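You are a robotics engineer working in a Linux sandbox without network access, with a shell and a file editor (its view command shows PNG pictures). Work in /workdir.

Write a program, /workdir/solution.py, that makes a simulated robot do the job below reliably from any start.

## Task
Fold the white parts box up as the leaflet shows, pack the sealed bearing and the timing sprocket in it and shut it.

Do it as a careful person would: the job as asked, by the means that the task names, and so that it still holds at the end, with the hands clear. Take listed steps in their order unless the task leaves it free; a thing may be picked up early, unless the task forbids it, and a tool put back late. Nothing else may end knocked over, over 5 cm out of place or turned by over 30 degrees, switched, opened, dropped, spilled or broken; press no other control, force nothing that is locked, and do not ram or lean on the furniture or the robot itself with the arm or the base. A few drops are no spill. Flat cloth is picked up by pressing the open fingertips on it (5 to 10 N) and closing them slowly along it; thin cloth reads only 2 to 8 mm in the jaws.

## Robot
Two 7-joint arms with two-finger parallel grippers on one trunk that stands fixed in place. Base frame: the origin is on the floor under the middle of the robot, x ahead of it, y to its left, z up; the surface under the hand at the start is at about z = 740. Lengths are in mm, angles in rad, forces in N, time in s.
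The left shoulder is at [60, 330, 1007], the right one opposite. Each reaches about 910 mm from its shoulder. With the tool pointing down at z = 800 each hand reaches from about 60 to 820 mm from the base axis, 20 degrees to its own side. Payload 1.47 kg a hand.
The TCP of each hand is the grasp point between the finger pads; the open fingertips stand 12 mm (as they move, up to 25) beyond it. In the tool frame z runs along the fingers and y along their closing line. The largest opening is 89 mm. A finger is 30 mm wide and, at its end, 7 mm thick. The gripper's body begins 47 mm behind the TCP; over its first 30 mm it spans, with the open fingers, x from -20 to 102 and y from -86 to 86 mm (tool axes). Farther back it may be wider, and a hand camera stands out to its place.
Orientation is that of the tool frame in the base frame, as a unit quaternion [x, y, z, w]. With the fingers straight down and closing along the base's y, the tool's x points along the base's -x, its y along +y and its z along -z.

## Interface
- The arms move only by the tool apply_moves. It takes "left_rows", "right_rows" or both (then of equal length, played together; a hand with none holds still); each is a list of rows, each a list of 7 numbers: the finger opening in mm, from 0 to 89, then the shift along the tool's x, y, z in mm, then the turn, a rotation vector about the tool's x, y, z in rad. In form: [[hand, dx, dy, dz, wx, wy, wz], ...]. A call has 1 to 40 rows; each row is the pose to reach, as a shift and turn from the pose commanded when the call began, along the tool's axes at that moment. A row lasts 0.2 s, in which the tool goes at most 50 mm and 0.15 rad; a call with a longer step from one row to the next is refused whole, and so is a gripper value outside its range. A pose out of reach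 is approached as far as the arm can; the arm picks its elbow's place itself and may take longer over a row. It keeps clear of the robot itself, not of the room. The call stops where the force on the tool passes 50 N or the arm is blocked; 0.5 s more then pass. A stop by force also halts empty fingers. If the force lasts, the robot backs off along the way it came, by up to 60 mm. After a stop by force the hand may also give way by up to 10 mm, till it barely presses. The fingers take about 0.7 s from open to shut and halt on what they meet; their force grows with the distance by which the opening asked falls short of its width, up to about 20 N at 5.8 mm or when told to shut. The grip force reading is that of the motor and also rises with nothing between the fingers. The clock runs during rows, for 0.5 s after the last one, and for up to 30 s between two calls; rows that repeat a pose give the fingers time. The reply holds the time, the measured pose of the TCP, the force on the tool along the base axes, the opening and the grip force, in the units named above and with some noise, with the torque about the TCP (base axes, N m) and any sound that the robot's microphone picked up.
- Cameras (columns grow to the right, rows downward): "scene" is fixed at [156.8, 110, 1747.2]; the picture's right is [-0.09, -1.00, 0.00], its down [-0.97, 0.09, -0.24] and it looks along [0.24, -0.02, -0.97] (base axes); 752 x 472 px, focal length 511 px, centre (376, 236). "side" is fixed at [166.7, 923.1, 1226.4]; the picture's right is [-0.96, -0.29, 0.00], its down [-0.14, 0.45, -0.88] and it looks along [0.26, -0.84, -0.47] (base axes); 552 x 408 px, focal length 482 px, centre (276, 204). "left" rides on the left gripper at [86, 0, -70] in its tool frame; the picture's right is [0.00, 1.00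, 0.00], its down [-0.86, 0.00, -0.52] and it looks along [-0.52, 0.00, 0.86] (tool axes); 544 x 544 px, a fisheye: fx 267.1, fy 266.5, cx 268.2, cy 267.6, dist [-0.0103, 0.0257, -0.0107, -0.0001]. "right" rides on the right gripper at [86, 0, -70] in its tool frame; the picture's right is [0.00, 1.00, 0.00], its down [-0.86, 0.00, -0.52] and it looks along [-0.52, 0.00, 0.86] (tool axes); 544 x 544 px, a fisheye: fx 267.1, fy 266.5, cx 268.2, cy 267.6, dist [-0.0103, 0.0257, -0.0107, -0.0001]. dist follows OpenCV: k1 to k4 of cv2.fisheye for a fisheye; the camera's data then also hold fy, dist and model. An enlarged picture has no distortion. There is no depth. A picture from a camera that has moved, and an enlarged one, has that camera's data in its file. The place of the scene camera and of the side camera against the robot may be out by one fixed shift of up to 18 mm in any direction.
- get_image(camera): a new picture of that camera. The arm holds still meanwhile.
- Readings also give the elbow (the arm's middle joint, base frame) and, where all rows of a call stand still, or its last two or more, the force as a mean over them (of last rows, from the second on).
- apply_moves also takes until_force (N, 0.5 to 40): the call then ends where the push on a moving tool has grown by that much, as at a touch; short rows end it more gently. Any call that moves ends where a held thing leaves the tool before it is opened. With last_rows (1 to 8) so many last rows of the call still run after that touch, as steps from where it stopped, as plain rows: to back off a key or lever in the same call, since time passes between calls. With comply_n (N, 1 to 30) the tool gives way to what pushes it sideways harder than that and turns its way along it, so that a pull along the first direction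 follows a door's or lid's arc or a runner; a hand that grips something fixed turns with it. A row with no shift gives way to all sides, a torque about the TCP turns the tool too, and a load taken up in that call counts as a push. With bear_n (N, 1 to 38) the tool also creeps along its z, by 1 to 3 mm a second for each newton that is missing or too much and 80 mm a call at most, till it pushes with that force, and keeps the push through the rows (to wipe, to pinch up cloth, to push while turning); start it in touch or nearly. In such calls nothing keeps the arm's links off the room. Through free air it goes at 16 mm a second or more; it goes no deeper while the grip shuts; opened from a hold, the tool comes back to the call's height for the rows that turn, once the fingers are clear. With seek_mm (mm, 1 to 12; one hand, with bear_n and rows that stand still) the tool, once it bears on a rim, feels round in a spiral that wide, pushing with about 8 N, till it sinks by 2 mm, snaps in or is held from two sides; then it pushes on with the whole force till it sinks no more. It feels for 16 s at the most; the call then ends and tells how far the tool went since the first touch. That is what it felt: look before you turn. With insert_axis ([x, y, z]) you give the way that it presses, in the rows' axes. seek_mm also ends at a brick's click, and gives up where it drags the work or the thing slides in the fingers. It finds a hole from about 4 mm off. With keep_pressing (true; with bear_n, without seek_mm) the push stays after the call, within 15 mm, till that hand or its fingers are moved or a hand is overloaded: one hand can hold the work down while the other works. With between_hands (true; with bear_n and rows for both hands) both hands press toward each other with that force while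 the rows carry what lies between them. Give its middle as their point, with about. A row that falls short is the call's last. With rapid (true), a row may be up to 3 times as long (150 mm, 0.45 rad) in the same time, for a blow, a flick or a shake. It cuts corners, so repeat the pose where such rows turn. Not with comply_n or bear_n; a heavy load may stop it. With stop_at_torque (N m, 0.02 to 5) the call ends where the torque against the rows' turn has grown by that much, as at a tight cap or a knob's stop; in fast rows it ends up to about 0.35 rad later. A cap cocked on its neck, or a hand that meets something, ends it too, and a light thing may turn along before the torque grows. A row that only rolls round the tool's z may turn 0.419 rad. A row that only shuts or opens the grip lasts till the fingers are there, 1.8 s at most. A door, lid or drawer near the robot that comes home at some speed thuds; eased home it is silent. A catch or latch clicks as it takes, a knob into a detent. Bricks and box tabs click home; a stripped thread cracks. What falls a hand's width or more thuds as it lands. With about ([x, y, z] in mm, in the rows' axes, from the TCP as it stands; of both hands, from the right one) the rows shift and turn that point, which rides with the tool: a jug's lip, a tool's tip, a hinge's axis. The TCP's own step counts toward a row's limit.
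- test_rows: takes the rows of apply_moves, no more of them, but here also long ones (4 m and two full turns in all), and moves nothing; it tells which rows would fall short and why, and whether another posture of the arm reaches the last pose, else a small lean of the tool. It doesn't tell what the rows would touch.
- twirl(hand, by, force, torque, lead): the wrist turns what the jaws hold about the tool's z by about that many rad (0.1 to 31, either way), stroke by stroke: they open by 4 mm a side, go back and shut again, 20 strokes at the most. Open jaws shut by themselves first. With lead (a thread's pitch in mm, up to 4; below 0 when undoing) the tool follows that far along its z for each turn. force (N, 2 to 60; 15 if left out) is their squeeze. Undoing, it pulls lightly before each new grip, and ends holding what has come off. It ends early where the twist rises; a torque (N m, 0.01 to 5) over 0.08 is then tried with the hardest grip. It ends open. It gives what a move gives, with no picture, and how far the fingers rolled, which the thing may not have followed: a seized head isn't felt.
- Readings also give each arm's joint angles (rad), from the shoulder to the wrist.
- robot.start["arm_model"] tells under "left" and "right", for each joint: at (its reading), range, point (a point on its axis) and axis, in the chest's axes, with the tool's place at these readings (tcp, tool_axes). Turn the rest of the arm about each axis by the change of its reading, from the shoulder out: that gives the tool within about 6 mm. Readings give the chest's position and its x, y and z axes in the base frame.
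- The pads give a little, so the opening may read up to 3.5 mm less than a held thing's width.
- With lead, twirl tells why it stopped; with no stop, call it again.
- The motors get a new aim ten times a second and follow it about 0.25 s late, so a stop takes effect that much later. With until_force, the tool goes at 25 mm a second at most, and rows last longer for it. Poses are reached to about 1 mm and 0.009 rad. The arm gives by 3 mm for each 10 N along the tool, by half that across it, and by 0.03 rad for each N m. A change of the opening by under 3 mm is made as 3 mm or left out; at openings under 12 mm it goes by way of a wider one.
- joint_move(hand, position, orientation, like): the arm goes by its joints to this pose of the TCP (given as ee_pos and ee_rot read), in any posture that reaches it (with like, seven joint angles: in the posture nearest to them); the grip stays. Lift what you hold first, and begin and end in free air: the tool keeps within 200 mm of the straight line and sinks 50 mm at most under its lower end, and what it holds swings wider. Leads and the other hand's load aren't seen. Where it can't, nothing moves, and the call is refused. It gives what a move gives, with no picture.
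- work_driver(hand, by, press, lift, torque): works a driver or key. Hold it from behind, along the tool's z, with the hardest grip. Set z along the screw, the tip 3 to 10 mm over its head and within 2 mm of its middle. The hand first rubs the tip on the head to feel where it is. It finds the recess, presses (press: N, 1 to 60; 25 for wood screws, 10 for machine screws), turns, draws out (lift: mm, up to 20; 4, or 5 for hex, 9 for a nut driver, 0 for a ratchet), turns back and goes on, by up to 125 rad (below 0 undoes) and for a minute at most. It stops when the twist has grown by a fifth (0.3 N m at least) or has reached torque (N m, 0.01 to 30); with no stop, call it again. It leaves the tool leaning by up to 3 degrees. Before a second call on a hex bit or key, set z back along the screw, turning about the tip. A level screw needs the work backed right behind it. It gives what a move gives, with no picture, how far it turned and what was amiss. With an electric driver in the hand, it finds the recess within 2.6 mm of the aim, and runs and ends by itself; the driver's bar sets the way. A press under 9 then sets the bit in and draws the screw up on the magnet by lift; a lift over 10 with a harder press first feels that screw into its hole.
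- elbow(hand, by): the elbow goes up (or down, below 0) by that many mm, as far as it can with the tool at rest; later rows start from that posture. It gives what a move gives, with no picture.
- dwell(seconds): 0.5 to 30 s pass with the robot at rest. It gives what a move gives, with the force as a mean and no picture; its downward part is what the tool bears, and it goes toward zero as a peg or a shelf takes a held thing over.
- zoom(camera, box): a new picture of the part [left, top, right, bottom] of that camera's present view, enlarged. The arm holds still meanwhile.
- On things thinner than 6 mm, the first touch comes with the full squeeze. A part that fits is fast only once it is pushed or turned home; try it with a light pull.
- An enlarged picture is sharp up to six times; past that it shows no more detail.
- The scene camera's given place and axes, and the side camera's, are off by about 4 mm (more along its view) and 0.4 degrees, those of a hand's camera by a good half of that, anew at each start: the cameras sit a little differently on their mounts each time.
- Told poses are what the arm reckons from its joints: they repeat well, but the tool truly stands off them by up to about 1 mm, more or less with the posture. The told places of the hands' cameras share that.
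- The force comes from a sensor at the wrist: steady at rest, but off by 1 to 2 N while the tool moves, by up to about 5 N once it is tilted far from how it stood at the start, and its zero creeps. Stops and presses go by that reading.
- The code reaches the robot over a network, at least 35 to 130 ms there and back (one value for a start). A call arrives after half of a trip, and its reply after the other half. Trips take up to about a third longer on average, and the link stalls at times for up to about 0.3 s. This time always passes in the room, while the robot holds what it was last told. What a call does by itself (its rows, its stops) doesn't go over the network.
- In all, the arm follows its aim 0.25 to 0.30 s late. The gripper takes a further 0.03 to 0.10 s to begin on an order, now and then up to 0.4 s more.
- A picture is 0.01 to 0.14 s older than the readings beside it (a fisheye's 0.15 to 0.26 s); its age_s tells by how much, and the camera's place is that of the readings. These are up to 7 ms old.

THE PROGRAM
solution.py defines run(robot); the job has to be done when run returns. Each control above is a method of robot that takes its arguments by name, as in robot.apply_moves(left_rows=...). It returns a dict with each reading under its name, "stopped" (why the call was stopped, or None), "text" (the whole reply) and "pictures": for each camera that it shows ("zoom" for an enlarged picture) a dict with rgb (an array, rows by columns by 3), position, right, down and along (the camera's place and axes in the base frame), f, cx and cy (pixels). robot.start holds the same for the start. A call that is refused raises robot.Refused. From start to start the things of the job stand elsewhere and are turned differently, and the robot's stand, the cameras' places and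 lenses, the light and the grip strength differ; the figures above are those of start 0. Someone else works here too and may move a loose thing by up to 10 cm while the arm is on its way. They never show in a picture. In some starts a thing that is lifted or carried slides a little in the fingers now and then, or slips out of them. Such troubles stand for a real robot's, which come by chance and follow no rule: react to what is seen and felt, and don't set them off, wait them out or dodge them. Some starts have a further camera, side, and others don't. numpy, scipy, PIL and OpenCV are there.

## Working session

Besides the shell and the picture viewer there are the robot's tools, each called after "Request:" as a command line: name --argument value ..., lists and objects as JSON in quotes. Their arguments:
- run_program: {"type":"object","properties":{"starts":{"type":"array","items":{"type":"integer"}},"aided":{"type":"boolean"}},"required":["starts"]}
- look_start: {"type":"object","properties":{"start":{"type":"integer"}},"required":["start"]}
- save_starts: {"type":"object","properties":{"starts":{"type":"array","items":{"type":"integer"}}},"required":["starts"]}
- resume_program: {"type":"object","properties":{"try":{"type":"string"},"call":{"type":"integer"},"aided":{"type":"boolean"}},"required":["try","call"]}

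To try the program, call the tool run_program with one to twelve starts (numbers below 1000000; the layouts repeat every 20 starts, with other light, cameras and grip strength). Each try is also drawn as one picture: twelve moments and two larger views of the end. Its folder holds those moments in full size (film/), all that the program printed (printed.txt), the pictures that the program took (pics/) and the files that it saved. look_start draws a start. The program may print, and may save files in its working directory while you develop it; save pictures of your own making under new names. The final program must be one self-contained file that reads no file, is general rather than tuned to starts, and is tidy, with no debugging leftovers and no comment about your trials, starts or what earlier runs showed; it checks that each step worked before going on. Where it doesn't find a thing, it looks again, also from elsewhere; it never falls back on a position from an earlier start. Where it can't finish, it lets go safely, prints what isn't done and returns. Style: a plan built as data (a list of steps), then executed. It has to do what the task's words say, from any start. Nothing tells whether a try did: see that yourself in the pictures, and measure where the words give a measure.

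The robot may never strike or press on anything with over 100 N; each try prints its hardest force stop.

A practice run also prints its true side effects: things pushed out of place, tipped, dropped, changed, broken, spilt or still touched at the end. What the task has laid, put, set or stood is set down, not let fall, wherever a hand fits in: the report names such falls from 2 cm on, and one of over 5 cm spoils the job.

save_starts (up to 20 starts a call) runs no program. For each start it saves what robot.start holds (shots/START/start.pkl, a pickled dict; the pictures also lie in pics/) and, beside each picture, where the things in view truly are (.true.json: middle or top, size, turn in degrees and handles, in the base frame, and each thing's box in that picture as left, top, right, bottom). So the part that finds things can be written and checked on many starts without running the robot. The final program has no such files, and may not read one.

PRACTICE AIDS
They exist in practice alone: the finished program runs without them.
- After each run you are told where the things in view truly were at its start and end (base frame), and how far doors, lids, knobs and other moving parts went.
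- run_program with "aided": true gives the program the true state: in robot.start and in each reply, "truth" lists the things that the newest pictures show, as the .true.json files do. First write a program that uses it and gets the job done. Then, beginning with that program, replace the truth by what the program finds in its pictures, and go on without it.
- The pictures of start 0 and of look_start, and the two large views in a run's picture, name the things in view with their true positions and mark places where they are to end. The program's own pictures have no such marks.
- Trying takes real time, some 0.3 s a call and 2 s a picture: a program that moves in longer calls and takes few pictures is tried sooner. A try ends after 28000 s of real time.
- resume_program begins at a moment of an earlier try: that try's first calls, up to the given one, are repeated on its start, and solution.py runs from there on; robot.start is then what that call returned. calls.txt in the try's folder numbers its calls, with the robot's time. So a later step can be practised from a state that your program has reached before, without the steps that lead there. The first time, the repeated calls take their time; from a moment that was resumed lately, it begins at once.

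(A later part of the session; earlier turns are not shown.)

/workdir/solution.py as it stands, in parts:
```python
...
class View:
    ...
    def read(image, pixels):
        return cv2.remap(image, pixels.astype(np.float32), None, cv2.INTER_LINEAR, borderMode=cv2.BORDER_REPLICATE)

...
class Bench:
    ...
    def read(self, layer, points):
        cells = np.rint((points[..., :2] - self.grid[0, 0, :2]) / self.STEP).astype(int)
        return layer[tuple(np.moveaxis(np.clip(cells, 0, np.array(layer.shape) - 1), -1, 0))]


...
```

```bash
cd /workdir; cat runs/060*/log.txt | grep -v 'seat' | cut -c1-240
```

```text
== crease the lid t=802 call=446
   confirm 0.80 moved 0.9
   under | L [  0.2 301.8  17.8] F[ 0.1  0.4 -0.3] w0 R [ -0.5 115.8  31.8] F[-0.2  0.1 -0.2] w0 | S-=89 S+=89 Ef-?91 Ef+=90 Eb-=88 Eb+=89 F?89 T=90 I=90 B=26 L=-1 W-=97 W+=98 P=58 [-0.5 -0.7] 0
   bear [-4.9 -7.   9.2]
   bear [-4.6 -3.8  5.6]
   bear [-4.7 -3.7  6.1]
   held | L [ -0.1 302.2  17.9] F[-0.1  0.8 -1.1] w0 R [ -1.4 115.7   6.8] F[ 4.8  3.6 19.9] w0 | S-=89 S+=89 Ef-?91 Ef+?91 Eb-=88 Eb+=89 F=89 T=90 I=90 B=24 L=12 W-=97 W+=98 P=61 [-1.4  5.5] 23
   up | L [ -0.5 160.5 154.9] F[ 0.4  1.1 -0.1] w0 R [ -1.5 116.    6.7] F[ 2.8  2.6 21.8] w0 | S-=89 S+=89 Ef-?91 Ef+?91 Eb-=88 Eb+=89 F=89 T=90 I=90 B=24 L=84 W-=97 W+=98 P=58 [-1.4  6.1] 24
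   down | L [ -0.  294.5  50. ] F[ 0.2  0.3 -0.2] w0 R [ -1.5 115.9   6.7] F[ 2.8  2.5 21.8] w0 | S-=89 S+=89 Ef-?91 Ef+?91 Eb-=88 Eb+=89 F=89 T=90 I=90 B=24 L=33 W-=97 W+=98 P=58 [-1.4  6.1] 24
   eased | L [  0.1 294.4  50.2] F[ 0.   0.2 -0.2] w0 R [ -1.7 115.4  31.3] F[-0.5  0.1 -0.2] w0 | S-=89 S+=89 Ef-?91 Ef+=90 Eb-=88 Eb+=89 F?89 T=90 I=90 B=26 L=34 W-=97 W+=98 P=58 [-1.3 -2.2] 0
   true [452.3 -92.6   1.1] S-=89 S+=89 Ef-=90 Ef+=90 Eb-=88 Eb+?89 F=89 T=90 I=90 B?35 L=34 W-=97 W+=98 P=58 b[-132.4 -157.8    9. ] s[ -33.  -188.8   10. ] tilt 0
   seen [452.7 -92.2   0.8] S-=90 S+=89 Ef-=91 Ef+=91 Eb-=88 Eb+=90 F=89 T=87 I=91 B=28 L=33 W-=98 W+=99 P=57 agree 1.00
   parts b[-130.4 -157.9] s[ -32.8 -189.1] []
== pack the bearing t=836 call=473
   seen bearing [ 324.5 -251.9] [ 323.  -249.9] (np.float64(1.6780004501342776), np.float64(0.055422715842723846))
   set 2 [0.4 0.  3.8] 51.8
   true [452.3 -92.6   1.1] S-=89 S+=89 Ef-=90 Ef+=90 Eb-=88 Eb+?90 F=89 T=90 I=90 B?28 L=34 W-=97 W+=98 P=58 b[-32.3   0.3  12. ] s[ -33.  -188.8   10. ] tilt 0
   seen [452.7 -92.    0.8] S-=90 S+=89 Ef-=91 Ef+=91 Eb-=88 Eb+=90 F=89 T=87 I=91 B=28 L=33 W-=98 W+=99 P=57 agree 1.00
   parts b[-32.    0.4] s[ -31.2 -190.4] ['bearing']
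== pack the sprocket t=874 call=498
   seen sprocket [ 424.1 -282.8] [ 423.2 -281. ] (np.float64(0.7934969663619995), np.float64(0.28615477681159973))
   set 2 [0.1 0.2 1. ] 50.0
   true [452.3 -92.6   1.1] S-=89 S+=89 Ef-=90 Ef+=90 Eb-=88 Eb+?90 F=89 T=90 I=90 B?28 L=34 W-=97 W+=98 P=58 b[-32.3   0.3  12. ] s[35.7 -0.1 13. ] tilt 0
   seen [452.4 -92.    0.7] S-=90 S+=89 Ef-=91 Ef+=91 Eb-=88 Eb+=89 F=89 T=87 I=91 B=28 L=32 W-=98 W+=99 P=57 agree 0.99
   parts b[-32.    0.4] s[36.8  0.4] ['bearing', 'sprocket']
== shut the lid t=909 call=523
   confirm 0.65 moved 0.6
   over | L [ 0.5 44.8 79.3] F[-0.7  0.7  0.7] w0 R [  0.  -97.2  37.7] F[-0.3 -0.6 -0.9] w0 | S-?90 S+=89 Ef-?91 Ef+=90 Eb-=90 Eb+=90 F=89 T=90 I=90 B=90 L=62 W-=97 W+=98 P=58 [-0.  -1.4] 0
   flap | L [ 0.6 44.8 79.2] F[-0.3  0.4  0.1] w0 R [ -0.6 -87.7 102. ] F[-0.8  0.1 -0.1] w0 | S-?90 S+=89 Ef-?91 Ef+=90 Eb-=89 Eb+=90 F=89 T=90 I=90 B=86 L=73 W-=97 W+=98 P=58 [-0.  -1.4] 0
   aimed | L [-0.1 98.  37.3] F[-0.5  2.4 -0.1] w0 R [  0.2 -78.4  88.8] F[ 0.3 -3.5  0.6] w0 | S-?90 S+=89 Ef-?91 Ef+=90 Eb-=89 Eb+=89 F=89 T=90 I=90 B=86 L=75 W-=97 W+=98 P=92 [-0.  -0.7] 0
   in | L [-0.1 97.7 37.4] F[-0.4  1.7  0.2] w0 R [  0.2 -82.4  59.7] F[-0.2 -3.1  0.3] w0 | S-=89 S+?89 Ef-?91 Ef+=90 Eb-=89 Eb+=89 F=89 T=90 I=90 B=87 L=83 W-=97 W+=98 P=95 [-0.  -0.1] 0
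   pressed | L [-0.1 97.3 37.3] F[-0.3  0.1  0.2] w0 R [  0.1 -67.   54.3] F[-0.9 -0.2  0. ] w0 | S-=89 S+?89 Ef-?91 Ef+=90 Eb-=90 Eb+=90 F=89 T=90 I=90 B=88 L=93 W-=97 W+=98 P=86 [-0.  -0.5] 0
   true [452.4 -92.4   0.7] S-=89 S+=89 Ef-?91 Ef+?91 Eb-=90 Eb+=90 F=89 T=90 I=90 B=88 L=93 W-=97 W+=98 P=86 b[-31.4  -0.2  12. ] s[35.6 -0.  13. ] tilt 0
   seen [452.6 -91.7   0.9] S-=94 S+=92 Ef-=91 Ef+=91 Eb-=88 Eb+=89 F=89 T=87 I=91 B=86 L=94 W-=98 W+=99 P=84 agree 0.99
   VISION ERR [0.2 0.7 0.3] {'S-': 5}
   parts b[-32.2   0.2] s[36.6  0. ] ['bearing', 'sprocket']
END t= 962.0
```

View /workdir/runs/060_start27/film.png

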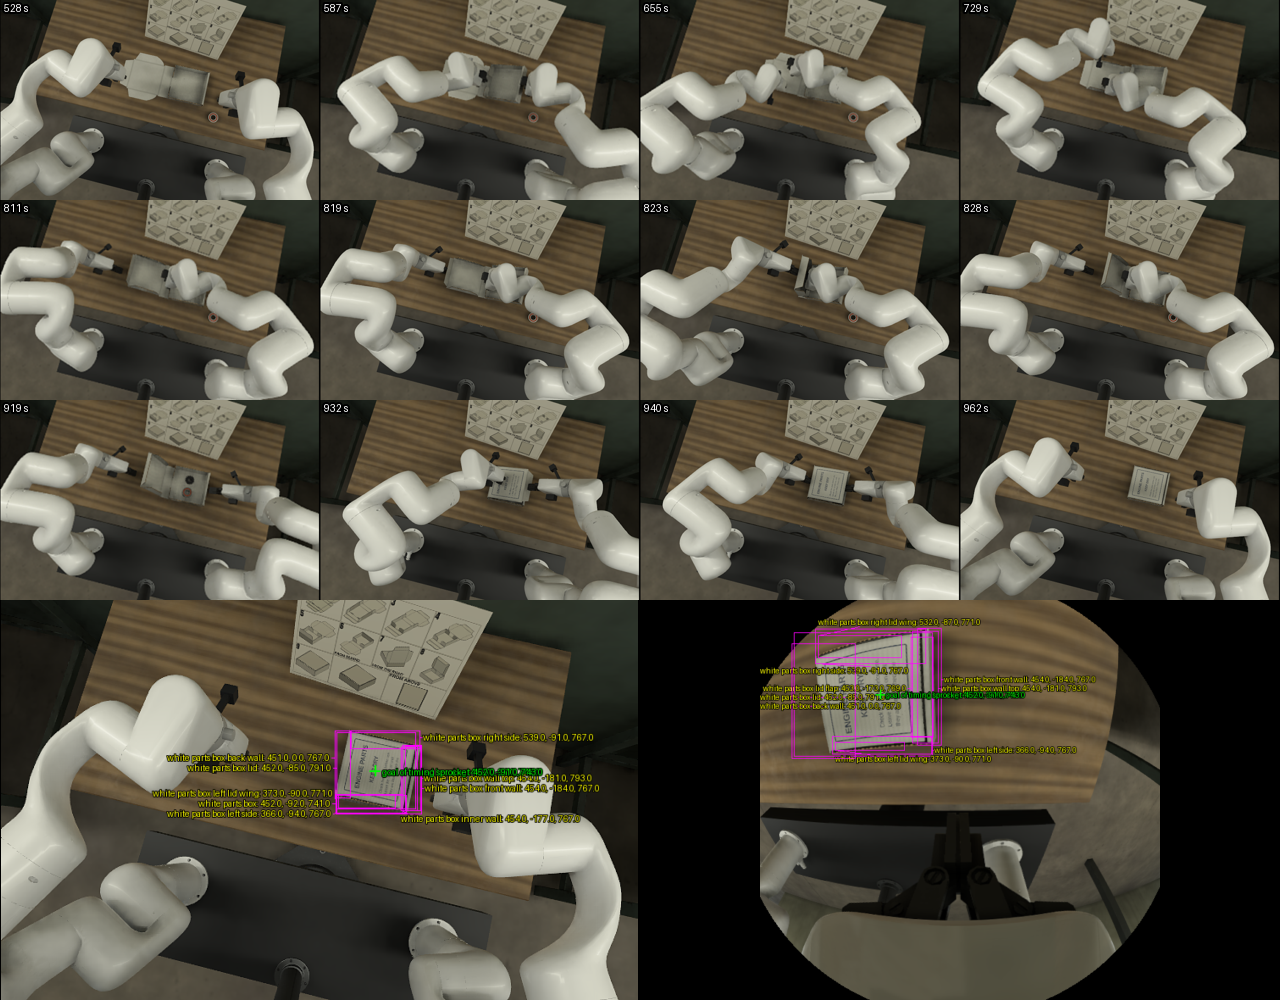

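```bash
cd /workdir/dev; ./mk "PEEKS=['back wall']"; python3 -c "import ast;ast.parse(open('../solution.py').read())"
```

```text
(no output)
```

Request:
run_program --starts '[40,41,42,43,44,45,46,49,50,51,52,54]' --aided true

```text
start 40: the program ran to its end; ended at 1072 s after 608 calls; force stops 0; side effects: none; picture: runs/061_start40/film.png
truly, at the start (base frame, mm): white parts box middle [485.0, 130.0, 741.0], turned 24.0 degrees; sealed bearing middle [465.0, -147.0, 749.0], turned -23.0 degrees; white parts box inside top [484.0, 132.0, 743.0], turned 24.0 degrees; timing sprocket middle [294.0, -72.0, 750.0], turned 38.0 degrees; white parts box back wall middle [438.0, 238.0, 741.0], turned to -0.0 degrees (shut 90.0, open 0.0); white parts box right back ear middle [540.0, 282.0, 741.0], turned to 0.0 degrees (shut 90.0, open 0.0); white parts box lid middle [393.0, 340.0, 741.0], turned to 0.0 degrees (shut 90.0, open 0.0); white parts box right side middle [588.0, 175.0, 741.0], turned to 0.0 degrees (shut 90.0, open 0.0); white parts box right lid wing middle [485.0, 384.0, 741.0], turned to 0.0 degrees (shut 90.0, open 0.0); white parts box left front ear middle [429.0, -22.0, 741.0], turned to -0.0 degrees (shut 90.0, open 0.0); white parts box inner wall middle [555.0, -30.0, 741.0], turned to 0.0 degrees (shut 90.0, open 0.0); white parts box wall top middle [544.0, -4.0, 741.0], turned to -0.0 degrees (shut 90.0, open 0.0); white parts box left back ear middle [335.0, 192.0, 741.0], turned to 0.0 degrees (shut 90.0, open 0.0); white parts box front wall middle [532.0, 23.0, 741.0], turned to -0.0 degrees (shut 90.0, open 0.0); white parts box left lid wing middle [298.0, 302.0, 741.0], turned to 0.0 degrees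 (shut 90.0, open 0.0); white parts box left side middle [382.0, 85.0, 741.0], turned to 0.0 degrees (shut 90.0, open 0.0)
truly, at the end (base frame, mm): white parts box middle [455.0, -94.0, 741.0], turned 2.0 degrees; white parts box inside top [455.0, -93.0, 743.0], turned 2.0 degrees; timing sprocket middle [488.0, -94.0, 753.0], turned 39.0 degrees; white parts box wall top middle [458.0, -183.0, 793.0], turned to 89.6 degrees (shut 90.0, open 0.0); white parts box front wall middle [458.0, -186.0, 767.0], turned to 89.4 degrees (shut 90.0, open 0.0); white parts box lid flap middle [457.0, -174.0, 769.0], turned to 86.6 degrees (shut 90.0, open 0.0); white parts box inner wall middle [457.0, -179.0, 767.0], turned to 89.6 degrees (shut 90.0, open 0.0); white parts box left lid wing middle [375.0, -93.0, 771.0], turned to 95.9 degrees (shut 90.0, open 0.0); white parts box lid middle [455.0, -87.0, 791.0], turned to 93.1 degrees (shut 90.0, open 0.0); white parts box left side middle [368.0, -97.0, 767.0], turned to 89.4 degrees (shut 90.0, open 0.0); white parts box right lid wing middle [534.0, -88.0, 771.0], turned to 97.6 degrees (shut 90.0, open 0.0); white parts box left back ear middle [394.0, -7.0, 767.0], turned to 89.5 degrees (shut 90.0, open 0.0); white parts box right side middle [542.0, -92.0, 767.0], turned to 89.4 degrees (shut 90.0, open 0.0); white parts box back wall middle [452.0, -2.0, 767.0], turned to 87.6 degrees (shut 90.0, open 0.0); white parts box right back ear middle [511.0, -4.0, 767.0], turned to 89.5 degrees (shut 90.0, open 0.0); leaflet middle [767.0, 273.0, 873.0], turned -80.0 degrees
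truly, parts that move: white parts box back wall turns from 90 (shut) to 0 (open) degrees: -0 at the start, -0.9 to 89.6 on the way, 87.6 at the end; white parts box right back ear turns from 90 (shut) to 0 (open) degrees: 0 at the start, -18.9 to 171.9 on the way, 89.5 at the end; white parts box lid turns from 90 (shut) to 0 (open) degrees: 0 at the start, -1.7 to 93.1 on the way, 93.1 at the end; white parts box right side turns from 90 (shut) to 0 (open) degrees: 0 at the start, 0 to 143 on the way, 89.4 at the end; white parts box right lid wing turns from 90 (shut) to 0 (open) degrees: 0 at the start, 0 to 172 on the way, 97.6 at the end; white parts box left front ear turns from 90 (shut) to 0 (open) degrees: -0 at the start, -24.7 to 171 on the way, 89.6 at the end; white parts box inner wall turns from 90 (shut) to 0 (open) degrees: 0 at the start, 0 to 108.6 on the way, 89.6 at the end; white parts box wall top turns from 90 (shut) to 0 (open) degrees: -0 at the start, -0 to 98.2 on the way, 89.6 at the end
The box is folded, packed and shut.

start 41: the program ran to its end; ended at 1091 s after 639 calls; force stops 0; side effects: none; picture: runs/061_start41/film.png
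truly, at the start (base frame, mm): white parts box middle [394.0, 214.0, 741.0], turned 22.0 degrees; sealed bearing middle [283.0, -21.0, 749.0], turned 126.0 degrees; white parts box inside top [393.0, 216.0, 743.0], turned 22.0 degrees; timing sprocket middle [432.0, -149.0, 750.0], turned -154.0 degrees; white parts box right back ear middle [453.0, 365.0, 741.0], turned to 0.0 degrees (shut 90.0, open 0.0); white parts box back wall middle [350.0, 323.0, 741.0], turned to -0.0 degrees (shut 90.0, open 0.0); white parts box right side middle [498.0, 256.0, 741.0], turned to 0.0 degrees (shut 90.0, open 0.0); white parts box right lid wing middle [401.0, 468.0, 741.0], turned to 0.0 degrees (shut 90.0, open 0.0); white parts box lid middle [307.0, 427.0, 741.0], turned to 0.0 degrees (shut 90.0, open 0.0); white parts box left back ear middle [246.0, 280.0, 741.0], turned to 0.0 degrees (shut 90.0, open 0.0); white parts box left lid wing middle [212.0, 391.0, 741.0], turned to 0.0 degrees (shut 90.0, open 0.0); white parts box left side middle [290.0, 172.0, 741.0], turned to 0.0 degrees (shut 90.0, open 0.0); white parts box right front ear middle [542.0, 148.0, 741.0], turned to -0.0 degrees (shut 90.0, open 0.0); white parts box front wall middle [438.0, 106.0, 741.0], turned to -0.0 degrees (shut 90.0, open 0.0); white parts box lid flap middle [267.0, 526.0, 741.0], turned to 0.0 degrees (shut 90.0, open 0.0); leaflet middle [719.0, 174.0, 873.0], turned -101.0 degrees
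truly, at the end (base frame, mm): white parts box middle [407.0, -92.0, 741.0], turned 1.0 degrees; sealed bearing middle [372.0, -94.0, 752.0], turned 161.0 degrees; white parts box inside top [407.0, -90.0, 743.0], turned 1.0 degrees; white parts box wall top middle [409.0, -181.0, 793.0], turned to 86.7 degrees (shut 90.0, open 0.0); white parts box front wall middle [409.0, -184.0, 767.0], turned to 89.4 degrees (shut 90.0, open 0.0); white parts box lid flap middle [409.0, -172.0, 769.0], turned to 86.6 degrees (shut 90.0, open 0.0); white parts box inner wall middle [409.0, -177.0, 768.0], turned to 92.5 degrees (shut 90.0, open 0.0); white parts box lid middle [407.0, -85.0, 791.0], turned to 93.1 degrees (shut 90.0, open 0.0); white parts box left lid wing middle [328.0, -89.0, 771.0], turned to 96.5 degrees (shut 90.0, open 0.0); white parts box left side middle [321.0, -93.0, 767.0], turned to 89.4 degrees (shut 90.0, open 0.0); white parts box right lid wing middle [487.0, -87.0, 771.0], turned to 97.5 degrees (shut 90.0, open 0.0); white parts box right side middle [494.0, -91.0, 767.0], turned to 89.4 degrees (shut 90.0, open 0.0); white parts box left back ear middle [348.0, -5.0, 767.0], turned to 89.6 degrees (shut 90.0, open 0.0); white parts box back wall middle [406.0, 1.0, 767.0], turned to 87.6 degrees (shut 90.0, open 0.0); white parts box right back ear middle [464.0, -3.0, 767.0], turned to 89.6 degrees (shut 90.0, open 0.0); leaflet middle [719.0, 174.0, 873.0], turned -101.0 degrees
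truly, parts that move: white parts box right back ear turns from 90 (shut) to 0 (open) degrees: 0 at the start, -19.9 to 170.9 on the way, 89.6 at the end; white parts box back wall turns from 90 (shut) to 0 (open) degrees: -0 at the start, -0.3 to 90.4 on the way, 87.6 at the end; white parts box right side turns from 90 (shut) to 0 (open) degrees: 0 at the start, 0 to 143.4 on the way, 89.4 at the end; white parts box right lid wing turns from 90 (shut) to 0 (open) degrees: 0 at the start, 0 to 172 on the way, 97.5 at the end; white parts box lid turns from 90 (shut) to 0 (open) degrees: 0 at the start, -1.8 to 93.1 on the way, 93.1 at the end; white parts box left back ear turns from 90 (shut) to 0 (open) degrees: 0 at the start, -23.9 to 171.4 on the way, 89.6 at the end; white parts box left lid wing turns from 90 (shut) to 0 (open) degrees: 0 at the start, 0 to 170.8 on the way, 96.5 at the end; white parts box left side turns from 90 (shut) to 0 (open) degrees: 0 at the start, 0 to 144.8 on the way, 89.4 at the end
The box is folded, packed and shut.

start 42: the program ran to its end; ended at 1043 s after 584 calls; force stops 0; side effects: none; picture: runs/061_start42/film.png
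truly, at the start (base frame, mm): white parts box middle [522.0, -58.0, 741.0], turned 9.0 degrees; sealed bearing middle [656.0, -306.0, 749.0], turned 4.0 degrees; white parts box inside top [522.0, -56.0, 743.0], turned 9.0 degrees; timing sprocket middle [668.0, -232.0, 750.0], turned -91.0 degrees; white parts box back wall middle [503.0, 58.0, 741.0], turned to -0.0 degrees (shut 90.0, open 0.0); white parts box left back ear middle [393.0, 40.0, 741.0], turned to 0.0 degrees (shut 90.0, open 0.0); white parts box left side middle [411.0, -76.0, 741.0], turned to 0.0 degrees (shut 90.0, open 0.0); white parts box lid middle [485.0, 169.0, 741.0], turned to 0.0 degrees (shut 90.0, open 0.0); white parts box left lid wing middle [384.0, 156.0, 741.0], turned to 0.0 degrees (shut 90.0, open 0.0); white parts box right back ear middle [614.0, 76.0, 741.0], turned to 0.0 degrees (shut 90.0, open 0.0); white parts box right side middle [633.0, -40.0, 741.0], turned to 0.0 degrees (shut 90.0, open 0.0); white parts box right lid wing middle [585.0, 188.0, 741.0], turned to 0.0 degrees (shut 90.0, open 0.0); white parts box left front ear middle [430.0, -192.0, 741.0], turned to -0.0 degrees (shut 90.0, open 0.0); white parts box front wall middle [541.0, -173.0, 741.0], turned to -0.0 degrees (shut 90.0, open 0.0); white parts box inner wall middle [550.0, -230.0, 741.0], turned to 0.0 degrees (shut 90.0, open 0.0); white parts box lid flap middle [468.0, 275.0, 741.0], turned to 0.0 degrees (shut 90.0, open 0.0)
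truly, at the end (base frame, mm): white parts box middle [512.0, -94.0, 741.0], turned 0.0 degrees; sealed bearing middle [478.0, -95.0, 752.0], turned 22.0 degrees; white parts box inside top [512.0, -92.0, 743.0], turned 0.0 degrees; timing sprocket middle [547.0, -94.0, 753.0], turned -71.0 degrees; white parts box wall top middle [513.0, -183.0, 793.0], turned to 90.4 degrees (shut 90.0, open 0.0); white parts box lid flap middle [513.0, -174.0, 769.0], turned to 86.7 degrees (shut 90.0, open 0.0); white parts box front wall middle [513.0, -186.0, 767.0], turned to 89.4 degrees (shut 90.0, open 0.0); white parts box inner wall middle [513.0, -179.0, 767.0], turned to 88.8 degrees (shut 90.0, open 0.0); white parts box lid middle [512.0, -87.0, 791.0], turned to 93.0 degrees (shut 90.0, open 0.0); white parts box left lid wing middle [432.0, -91.0, 772.0], turned to 96.4 degrees (shut 90.0, open 0.0); white parts box left side middle [425.0, -95.0, 767.0], turned to 89.5 degrees (shut 90.0, open 0.0); white parts box right lid wing middle [591.0, -89.0, 772.0], turned to 97.6 degrees (shut 90.0, open 0.0); white parts box right side middle [599.0, -93.0, 767.0], turned to 89.4 degrees (shut 90.0, open 0.0); white parts box back wall middle [511.0, -1.0, 767.0], turned to 87.6 degrees (shut 90.0, open 0.0)
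truly, parts that move: white parts box back wall turns from 90 (shut) to 0 (open) degrees: -0 at the start, -0.1 to 89.3 on the way, 87.6 at the end; white parts box left back ear turns from 90 (shut) to 0 (open) degrees: 0 at the start, -26.5 to 171.6 on the way, 89.4 at the end; white parts box left side turns from 90 (shut) to 0 (open) degrees: 0 at the start, 0 to 145.7 on the way, 89.5 at the end; white parts box lid turns from 90 (shut) to 0 (open) degrees: 0 at the start, -1.8 to 93 on the way, 93 at the end; white parts box left lid wing turns from 90 (shut) to 0 (open) degrees: 0 at the start, 0 to 170.2 on the way, 96.4 at the end; white parts box right back ear turns from 90 (shut) to 0 (open) degrees: 0 at the start, -21.3 to 170 on the way, 89.4 at the end; white parts box right side turns from 90 (shut) to 0 (open) degrees: 0 at the start, 0 to 143.9 on the way, 89.4 at the end; white parts box right lid wing turns from 90 (shut) to 0 (open) degrees: 0 at the start, 0 to 172 on the way, 97.6 at the end
The box is folded, packed and shut.

start 43: the program ran to its end; ended at 1071 s after 588 calls; force stops 0; side effects: none; picture: runs/061_start43/film.png
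truly, at the start (base frame, mm): white parts box middle [470.0, 31.0, 741.0], turned 22.0 degrees; sealed bearing middle [275.0, -210.0, 749.0], turned 142.0 degrees; white parts box inside top [469.0, 33.0, 743.0], turned 22.0 degrees; timing sprocket middle [545.0, -210.0, 750.0], turned -62.0 degrees; white parts box back wall middle [426.0, 140.0, 741.0], turned to -0.0 degrees (shut 90.0, open 0.0); white parts box right back ear middle [530.0, 181.0, 741.0], turned to 0.0 degrees (shut 90.0, open 0.0); white parts box right side middle [574.0, 73.0, 741.0], turned to 0.0 degrees (shut 90.0, open 0.0); white parts box left back ear middle [322.0, 97.0, 741.0], turned to 0.0 degrees (shut 90.0, open 0.0); white parts box inner wall middle [535.0, -131.0, 741.0], turned to 0.0 degrees (shut 90.0, open 0.0); white parts box left side middle [366.0, -11.0, 741.0], turned to 0.0 degrees (shut 90.0, open 0.0); white parts box left front ear middle [410.0, -120.0, 741.0], turned to -0.0 degrees (shut 90.0, open 0.0); white parts box wall top middle [525.0, -104.0, 741.0], turned to -0.0 degrees (shut 90.0, open 0.0); white parts box lid middle [384.0, 244.0, 741.0], turned to 0.0 degrees (shut 90.0, open 0.0); white parts box front wall middle [514.0, -78.0, 741.0], turned to -0.0 degrees (shut 90.0, open 0.0); white parts box right lid wing middle [477.0, 285.0, 741.0], turned to 0.0 degrees (shut 90.0, open 0.0); white parts box left lid wing middle [288.0, 209.0, 741.0], turned to 0.0 degrees (shut 90.0, open 0.0)
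truly, at the end (base frame, mm): white parts box middle [454.0, -92.0, 741.0], turned 2.0 degrees; sealed bearing middle [419.0, -94.0, 752.0], turned 144.0 degrees; white parts box inside top [454.0, -90.0, 743.0], turned 2.0 degrees; white parts box wall top middle [456.0, -181.0, 793.0], turned to 90.1 degrees (shut 90.0, open 0.0); white parts box front wall middle [456.0, -184.0, 767.0], turned to 89.4 degrees (shut 90.0, open 0.0); white parts box lid flap middle [456.0, -172.0, 769.0], turned to 86.4 degrees (shut 90.0, open 0.0); white parts box inner wall middle [456.0, -177.0, 767.0], turned to 89.1 degrees (shut 90.0, open 0.0); white parts box left lid wing middle [374.0, -90.0, 771.0], turned to 96.7 degrees (shut 90.0, open 0.0); white parts box lid middle [453.0, -85.0, 791.0], turned to 93.3 degrees (shut 90.0, open 0.0); white parts box left side middle [367.0, -94.0, 767.0], turned to 89.4 degrees (shut 90.0, open 0.0); white parts box right lid wing middle [533.0, -86.0, 771.0], turned to 97.7 degrees (shut 90.0, open 0.0); white parts box left back ear middle [393.0, -5.0, 767.0], turned to 89.4 degrees (shut 90.0, open 0.0); white parts box right side middle [540.0, -90.0, 767.0], turned to 89.4 degrees (shut 90.0, open 0.0); white parts box back wall middle [451.0, 1.0, 767.0], turned to 87.6 degrees (shut 90.0, open 0.0); white parts box right back ear middle [509.0, -2.0, 767.0], turned to 89.4 degrees (shut 90.0, open 0.0)
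truly, parts that move: white parts box back wall turns from 90 (shut) to 0 (open) degrees: -0 at the start, -0.2 to 89.7 on the way, 87.6 at the end; white parts box right back ear turns from 90 (shut) to 0 (open) degrees: 0 at the start, -22.1 to 170.1 on the way, 89.4 at the end; white parts box right side turns from 90 (shut) to 0 (open) degrees: 0 at the start, 0 to 144.2 on the way, 89.4 at the end; white parts box left back ear turns from 90 (shut) to 0 (open) degrees: 0 at the start, -26.8 to 171.5 on the way, 89.4 at the end; white parts box inner wall turns from 90 (shut) to 0 (open) degrees: 0 at the start, 0 to 109.4 on the way, 89.1 at the end; white parts box left side turns from 90 (shut) to 0 (open) degrees: 0 at the start, 0 to 145.8 on the way, 89.4 at the end; white parts box left front ear turns from 90 (shut) to 0 (open) degrees: -0 at the start, -26.8 to 169.1 on the way, 89.6 at the end; white parts box wall top turns from 90 (shut) to 0 (open) degrees: -0 at the start, -0 to 98.2 on the way, 90.1 at the end
The box is folded, packed and shut.

start 44: the program ran to its end; ended at 1024 s after 575 calls; force stops 0; side effects: none; picture: runs/061_start44/film.png
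truly, at the start (base frame, mm): white parts box middle [395.0, 109.0, 741.0], turned -4.0 degrees; sealed bearing middle [436.0, -235.0, 749.0], turned -146.0 degrees; white parts box inside top [395.0, 110.0, 743.0], turned -4.0 degrees; timing sprocket middle [522.0, -245.0, 750.0], turned 61.0 degrees; white parts box right side middle [506.0, 102.0, 741.0], turned to 0.0 degrees (shut 90.0, open 0.0); white parts box right front ear middle [499.0, -16.0, 741.0], turned to -0.0 degrees (shut 90.0, open 0.0); white parts box front wall middle [387.0, -8.0, 741.0], turned to -0.0 degrees (shut 90.0, open 0.0); white parts box right back ear middle [514.0, 218.0, 741.0], turned to 0.0 degrees (shut 90.0, open 0.0); white parts box wall top middle [386.0, -37.0, 741.0], turned to -0.0 degrees (shut 90.0, open 0.0); white parts box back wall middle [402.0, 226.0, 741.0], turned to -0.0 degrees (shut 90.0, open 0.0); white parts box inner wall middle [384.0, -66.0, 741.0], turned to 0.0 degrees (shut 90.0, open 0.0); white parts box left side middle [283.0, 116.0, 741.0], turned to -0.0 degrees (shut 90.0, open 0.0); white parts box left front ear middle [275.0, -2.0, 741.0], turned to -0.0 degrees (shut 90.0, open 0.0); white parts box left back ear middle [290.0, 232.0, 741.0], turned to 0.0 degrees (shut 90.0, open 0.0); white parts box right lid wing middle [511.0, 335.0, 741.0], turned to 0.0 degrees (shut 90.0, open 0.0); leaflet middle [789.0, 228.0, 873.0], turned -78.0 degrees
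truly, at the end (base frame, mm): white parts box middle [451.0, -93.0, 741.0], turned 1.0 degrees; sealed bearing middle [418.0, -98.0, 752.0], turned -134.0 degrees; white parts box inside top [451.0, -92.0, 743.0], turned 1.0 degrees; timing sprocket middle [484.0, -94.0, 753.0], turned 146.0 degrees; white parts box wall top middle [451.0, -182.0, 793.0], turned to 88.3 degrees (shut 90.0, open 0.0); white parts box front wall middle [452.0, -185.0, 767.0], turned to 89.4 degrees (shut 90.0, open 0.0); white parts box lid flap middle [451.0, -174.0, 768.0], turned to 86.4 degrees (shut 90.0, open 0.0); white parts box inner wall middle [451.0, -178.0, 768.0], turned to 90.9 degrees (shut 90.0, open 0.0); white parts box lid middle [450.0, -86.0, 791.0], turned to 93.3 degrees (shut 90.0, open 0.0); white parts box left lid wing middle [371.0, -90.0, 771.0], turned to 97.4 degrees (shut 90.0, open 0.0); white parts box left side middle [364.0, -94.0, 767.0], turned to 89.4 degrees (shut 90.0, open 0.0); white parts box right lid wing middle [530.0, -88.0, 771.0], turned to 97.6 degrees (shut 90.0, open 0.0); white parts box right side middle [537.0, -92.0, 767.0], turned to 89.4 degrees (shut 90.0, open 0.0); white parts box back wall middle [450.0, -1.0, 767.0], turned to 87.6 degrees (shut 90.0, open 0.0)
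truly, parts that move: white parts box right side turns from 90 (shut) to 0 (open) degrees: 0 at the start, 0 to 143.6 on the way, 89.4 at the end; white parts box right front ear turns from 90 (shut) to 0 (open) degrees: -0 at the start, -20.5 to 170.3 on the way, 89.6 at the end; white parts box front wall turns from 90 (shut) to 0 (open) degrees: -0 at the start, -0 to 90.7 on the way, 89.4 at the end; white parts box right back ear turns from 90 (shut) to 0 (open) degrees: 0 at the start, -20.5 to 172 on the way, 89.5 at the end; white parts box wall top turns from 90 (shut) to 0 (open) degrees: -0 at the start, -0 to 98.2 on the way, 88.3 at the end; white parts box back wall turns from 90 (shut) to 0 (open) degrees: -0 at the start, -0.1 to 90.4 on the way, 87.6 at the end; white parts box inner wall turns from 90 (shut) to 0 (open) degrees: 0 at the start, 0 to 109.4 on the way, 90.9 at the end; white parts box left side turns from 90 (shut) to 0 (open) degrees: -0 at the start, -0 to 146.2 on the way, 89.4 at the end
The box is folded, packed and shut.

start 45: the program ran to its end; ended at 1086 s after 627 calls; force stops 0; side effects: none; picture: runs/061_start45/film.png
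truly, at the start (base frame, mm): white parts box middle [463.0, 173.0, 741.0], turned -4.0 degrees; sealed bearing middle [432.0, -228.0, 749.0], turned -127.0 degrees; white parts box inside top [464.0, 175.0, 743.0], turned -4.0 degrees; timing sprocket middle [561.0, -124.0, 750.0], turned -180.0 degrees; white parts box back wall middle [472.0, 290.0, 741.0], turned to -0.0 degrees (shut 90.0, open 0.0); white parts box right back ear middle [584.0, 281.0, 741.0], turned to 0.0 degrees (shut 90.0, open 0.0); white parts box left back ear middle [360.0, 298.0, 741.0], turned to 0.0 degrees (shut 90.0, open 0.0); white parts box right side middle [575.0, 165.0, 741.0], turned to 0.0 degrees (shut 90.0, open 0.0); white parts box left side middle [352.0, 181.0, 741.0], turned to 0.0 degrees (shut 90.0, open 0.0); white parts box lid middle [480.0, 402.0, 741.0], turned to 0.0 degrees (shut 90.0, open 0.0); white parts box right lid wing middle [582.0, 398.0, 741.0], turned to 0.0 degrees (shut 90.0, open 0.0); white parts box left lid wing middle [379.0, 412.0, 741.0], turned to 0.0 degrees (shut 90.0, open 0.0); white parts box front wall middle [455.0, 56.0, 741.0], turned to -0.0 degrees (shut 90.0, open 0.0); white parts box inner wall middle [451.0, -1.0, 741.0], turned to 0.0 degrees (shut 90.0, open 0.0); white parts box wall top middle [453.0, 27.0, 741.0], turned to -0.0 degrees (shut 90.0, open 0.0); white parts box right front ear middle [567.0, 48.0, 741.0], turned to -0.0 degrees (shut 90.0, open 0.0)
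truly, at the end (base frame, mm): white parts box middle [452.0, -94.0, 741.0], turned 1.0 degrees; sealed bearing middle [417.0, -96.0, 752.0], turned -86.0 degrees; white parts box inside top [452.0, -93.0, 743.0], turned 1.0 degrees; timing sprocket middle [486.0, -94.0, 753.0], turned -175.0 degrees; white parts box wall top middle [453.0, -183.0, 793.0], turned to 88.5 degrees (shut 90.0, open 0.0); white parts box lid flap middle [453.0, -175.0, 769.0], turned to 86.6 degrees (shut 90.0, open 0.0); white parts box front wall middle [453.0, -186.0, 767.0], turned to 89.4 degrees (shut 90.0, open 0.0); white parts box inner wall middle [453.0, -179.0, 768.0], turned to 90.7 degrees (shut 90.0, open 0.0); white parts box lid middle [452.0, -87.0, 791.0], turned to 93.1 degrees (shut 90.0, open 0.0); white parts box left lid wing middle [372.0, -92.0, 772.0], turned to 97.6 degrees (shut 90.0, open 0.0); white parts box left side middle [365.0, -96.0, 767.0], turned to 89.4 degrees (shut 90.0, open 0.0); white parts box right lid wing middle [531.0, -89.0, 772.0], turned to 97.7 degrees (shut 90.0, open 0.0); white parts box right side middle [538.0, -93.0, 767.0], turned to 89.4 degrees (shut 90.0, open 0.0); white parts box back wall middle [450.0, -2.0, 767.0], turned to 87.6 degrees (shut 90.0, open 0.0)
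truly, parts that move: white parts box back wall turns from 90 (shut) to 0 (open) degrees: -0 at the start, -0.1 to 89.4 on the way, 87.6 at the end; white parts box right back ear turns from 90 (shut) to 0 (open) degrees: 0 at the start, -22 to 170.4 on the way, 89.5 at the end; white parts box left back ear turns from 90 (shut) to 0 (open) degrees: 0 at the start, -22.6 to 171.2 on the way, 89.5 at the end; white parts box right side turns from 90 (shut) to 0 (open) degrees: 0 at the start, 0 to 144.1 on the way, 89.4 at the end; white parts box left side turns from 90 (shut) to 0 (open) degrees: 0 at the start, 0 to 144.3 on the way, 89.4 at the end; white parts box lid turns from 90 (shut) to 0 (open) degrees: 0 at the start, -1.7 to 93.1 on the way, 93.1 at the end; white parts box right lid wing turns from 90 (shut) to 0 (open) degrees: 0 at the start, 0 to 172 on the way, 97.7 at the end; white parts box left lid wing turns from 90 (shut) to 0 (open) degrees: 0 at the start, 0 to 172 on the way, 97.6 at the end
The box is folded, packed and shut.

start 46: the program ran to its end; ended at 1125 s after 633 calls; force stops 0; side effects: none; picture: runs/061_start46/film.png
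truly, at the start (base frame, mm): white parts box middle [498.0, 159.0, 741.0], turned 5.0 degrees; sealed bearing middle [505.0, -143.0, 749.0], turned 167.0 degrees; white parts box inside top [498.0, 160.0, 743.0], turned 5.0 degrees; timing sprocket middle [593.0, -74.0, 750.0], turned -31.0 degrees; white parts box left side middle [386.0, 149.0, 741.0], turned to 0.0 degrees (shut 90.0, open 0.0); white parts box left back ear middle [376.0, 265.0, 741.0], turned to 0.0 degrees (shut 90.0, open 0.0); white parts box back wall middle [488.0, 276.0, 741.0], turned to -0.0 degrees (shut 90.0, open 0.0); white parts box left front ear middle [397.0, 32.0, 741.0], turned to -0.0 degrees (shut 90.0, open 0.0); white parts box front wall middle [508.0, 42.0, 741.0], turned to -0.0 degrees (shut 90.0, open 0.0); white parts box right side middle [610.0, 168.0, 741.0], turned to 0.0 degrees (shut 90.0, open 0.0); white parts box left lid wing middle [376.0, 382.0, 741.0], turned to 0.0 degrees (shut 90.0, open 0.0); white parts box right back ear middle [600.0, 285.0, 741.0], turned to 0.0 degrees (shut 90.0, open 0.0); white parts box lid middle [478.0, 387.0, 741.0], turned to 0.0 degrees (shut 90.0, open 0.0); white parts box wall top middle [511.0, 13.0, 741.0], turned to -0.0 degrees (shut 90.0, open 0.0); white parts box inner wall middle [513.0, -15.0, 741.0], turned to 0.0 degrees (shut 90.0, open 0.0); white parts box right front ear middle [620.0, 51.0, 741.0], turned to -0.0 degrees (shut 90.0, open 0.0)
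truly, at the end (base frame, mm): white parts box middle [452.0, -95.0, 741.0], turned 1.0 degrees; sealed bearing middle [419.0, -96.0, 752.0], turned -135.0 degrees; white parts box inside top [452.0, -93.0, 743.0], turned 1.0 degrees; timing sprocket middle [486.0, -94.0, 753.0], turned -27.0 degrees; white parts box wall top middle [453.0, -183.0, 793.0], turned to 89.9 degrees (shut 90.0, open 0.0); white parts box front wall middle [453.0, -186.0, 767.0], turned to 89.4 degrees (shut 90.0, open 0.0); white parts box inner wall middle [453.0, -179.0, 767.0], turned to 89.3 degrees (shut 90.0, open 0.0); white parts box lid flap middle [453.0, -175.0, 768.0], turned to 86.3 degrees (shut 90.0, open 0.0); white parts box lid middle [452.0, -88.0, 791.0], turned to 93.4 degrees (shut 90.0, open 0.0); white parts box left lid wing middle [372.0, -92.0, 771.0], turned to 96.5 degrees (shut 90.0, open 0.0); white parts box left side middle [365.0, -96.0, 767.0], turned to 89.5 degrees (shut 90.0, open 0.0); white parts box right front ear middle [511.0, -182.0, 767.0], turned to 89.6 degrees (shut 90.0, open 0.0); white parts box right lid wing middle [531.0, -89.0, 771.0], turned to 97.7 degrees (shut 90.0, open 0.0); white parts box right side middle [539.0, -93.0, 767.0], turned to 89.4 degrees (shut 90.0, open 0.0); white parts box back wall middle [451.0, -2.0, 767.0], turned to 87.6 degrees (shut 90.0, open 0.0)
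truly, parts that move: white parts box left side turns from 90 (shut) to 0 (open) degrees: 0 at the start, 0 to 145.4 on the way, 89.5 at the end; white parts box left back ear turns from 90 (shut) to 0 (open) degrees: 0 at the start, -25.7 to 170.8 on the way, 89.4 at the end; white parts box back wall turns from 90 (shut) to 0 (open) degrees: -0 at the start, -0.1 to 89.7 on the way, 87.6 at the end; white parts box left front ear turns from 90 (shut) to 0 (open) degrees: -0 at the start, -25.7 to 171.2 on the way, 89.6 at the end; white parts box front wall turns from 90 (shut) to 0 (open) degrees: -0 at the start, -0 to 90.7 on the way, 89.4 at the end; white parts box right side turns from 90 (shut) to 0 (open) degrees: 0 at the start, 0 to 142.9 on the way, 89.4 at the end; white parts box left lid wing turns from 90 (shut) to 0 (open) degrees: 0 at the start, 0 to 170.3 on the way, 96.5 at the end; white parts box right back ear turns from 90 (shut) to 0 (open) degrees: 0 at the start, -18.7 to 171.4 on the way, 89.4 at the end
The box is folded, packed and shut.

start 49: the program ran to its end; ended at 1084 s after 605 calls; force stops 0; side effects: none; picture: runs/061_start49/film.png
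truly, at the start (base frame, mm): white parts box middle [423.0, 107.0, 741.0], turned 28.0 degrees; sealed bearing middle [372.0, -219.0, 749.0], turned -23.0 degrees; white parts box inside top [422.0, 109.0, 743.0], turned 28.0 degrees; timing sprocket middle [550.0, -269.0, 750.0], turned 38.0 degrees; white parts box front wall middle [478.0, 4.0, 741.0], turned to -0.0 degrees (shut 90.0, open 0.0); white parts box right side middle [521.0, 160.0, 741.0], turned to -0.0 degrees (shut 90.0, open 0.0); white parts box right front ear middle [577.0, 57.0, 741.0], turned to -0.0 degrees (shut 90.0, open 0.0); white parts box wall top middle [492.0, -22.0, 741.0], turned to -0.0 degrees (shut 90.0, open 0.0); white parts box inner wall middle [505.0, -47.0, 741.0], turned to -0.0 degrees (shut 90.0, open 0.0); white parts box left side middle [324.0, 54.0, 741.0], turned to 0.0 degrees (shut 90.0, open 0.0); white parts box left front ear middle [380.0, -50.0, 741.0], turned to -0.0 degrees (shut 90.0, open 0.0); white parts box back wall middle [367.0, 210.0, 741.0], turned to -0.0 degrees (shut 90.0, open 0.0); white parts box right back ear middle [466.0, 263.0, 741.0], turned to 0.0 degrees (shut 90.0, open 0.0); white parts box left back ear middle [269.0, 157.0, 741.0], turned to 0.0 degrees (shut 90.0, open 0.0); leaflet middle [804.0, 167.0, 873.0], turned -77.0 degrees; white parts box lid middle [314.0, 309.0, 741.0], turned to -0.0 degrees (shut 90.0, open 0.0)
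truly, at the end (base frame, mm): white parts box middle [451.0, -95.0, 741.0], turned 1.0 degrees; sealed bearing middle [416.0, -95.0, 752.0], turned 55.0 degrees; white parts box inside top [451.0, -93.0, 743.0], turned 1.0 degrees; timing sprocket middle [484.0, -94.0, 753.0], turned 97.0 degrees; white parts box wall top middle [453.0, -183.0, 793.0], turned to 88.4 degrees (shut 90.0, open 0.0); white parts box front wall middle [453.0, -187.0, 767.0], turned to 89.4 degrees (shut 90.0, open 0.0); white parts box lid flap middle [453.0, -175.0, 769.0], turned to 86.5 degrees (shut 90.0, open 0.0); white parts box inner wall middle [453.0, -180.0, 768.0], turned to 90.8 degrees (shut 90.0, open 0.0); white parts box lid middle [451.0, -88.0, 791.0], turned to 93.2 degrees (shut 90.0, open 0.0); white parts box left lid wing middle [372.0, -93.0, 771.0], turned to 97.3 degrees (shut 90.0, open 0.0); white parts box left side middle [364.0, -97.0, 767.0], turned to 89.4 degrees (shut 90.0, open 0.0); white parts box right lid wing middle [530.0, -89.0, 771.0], turned to 97.8 degrees (shut 90.0, open 0.0); white parts box right side middle [538.0, -93.0, 767.0], turned to 89.4 degrees (shut 90.0, open 0.0); white parts box back wall middle [449.0, -2.0, 767.0], turned to 87.6 degrees (shut 90.0, open 0.0)
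truly, parts that move: white parts box front wall turns from 90 (shut) to 0 (open) degrees: -0 at the start, -0 to 90.7 on the way, 89.4 at the end; white parts box right side turns from 90 (shut) to 0 (open) degrees: -0 at the start, -0 to 144.2 on the way, 89.4 at the end; white parts box right front ear turns from 90 (shut) to 0 (open) degrees: -0 at the start, -22.1 to 171.7 on the way, 89.6 at the end; white parts box wall top turns from 90 (shut) to 0 (open) degrees: -0 at the start, -0 to 98.2 on the way, 88.4 at the end; white parts box inner wall turns from 90 (shut) to 0 (open) degrees: -0 at the start, -0 to 108.8 on the way, 90.8 at the end; white parts box left side turns from 90 (shut) to 0 (open) degrees: 0 at the start, 0 to 145.2 on the way, 89.4 at the end; white parts box left front ear turns from 90 (shut) to 0 (open) degrees: -0 at the start, -25.2 to 169.4 on the way, 89.6 at the end; white parts box back wall turns from 90 (shut) to 0 (open) degrees: -0 at the start, -1.8 to 89.5 on the way, 87.6 at the end
TROUBLE move the bearing out of the way : the jaws did not get the bearing
The box is folded, packed and shut.

start 50: the program ran to its end; ended at 1073 s after 600 calls; force stops 0; side effects: none; picture: runs/061_start50/film.png
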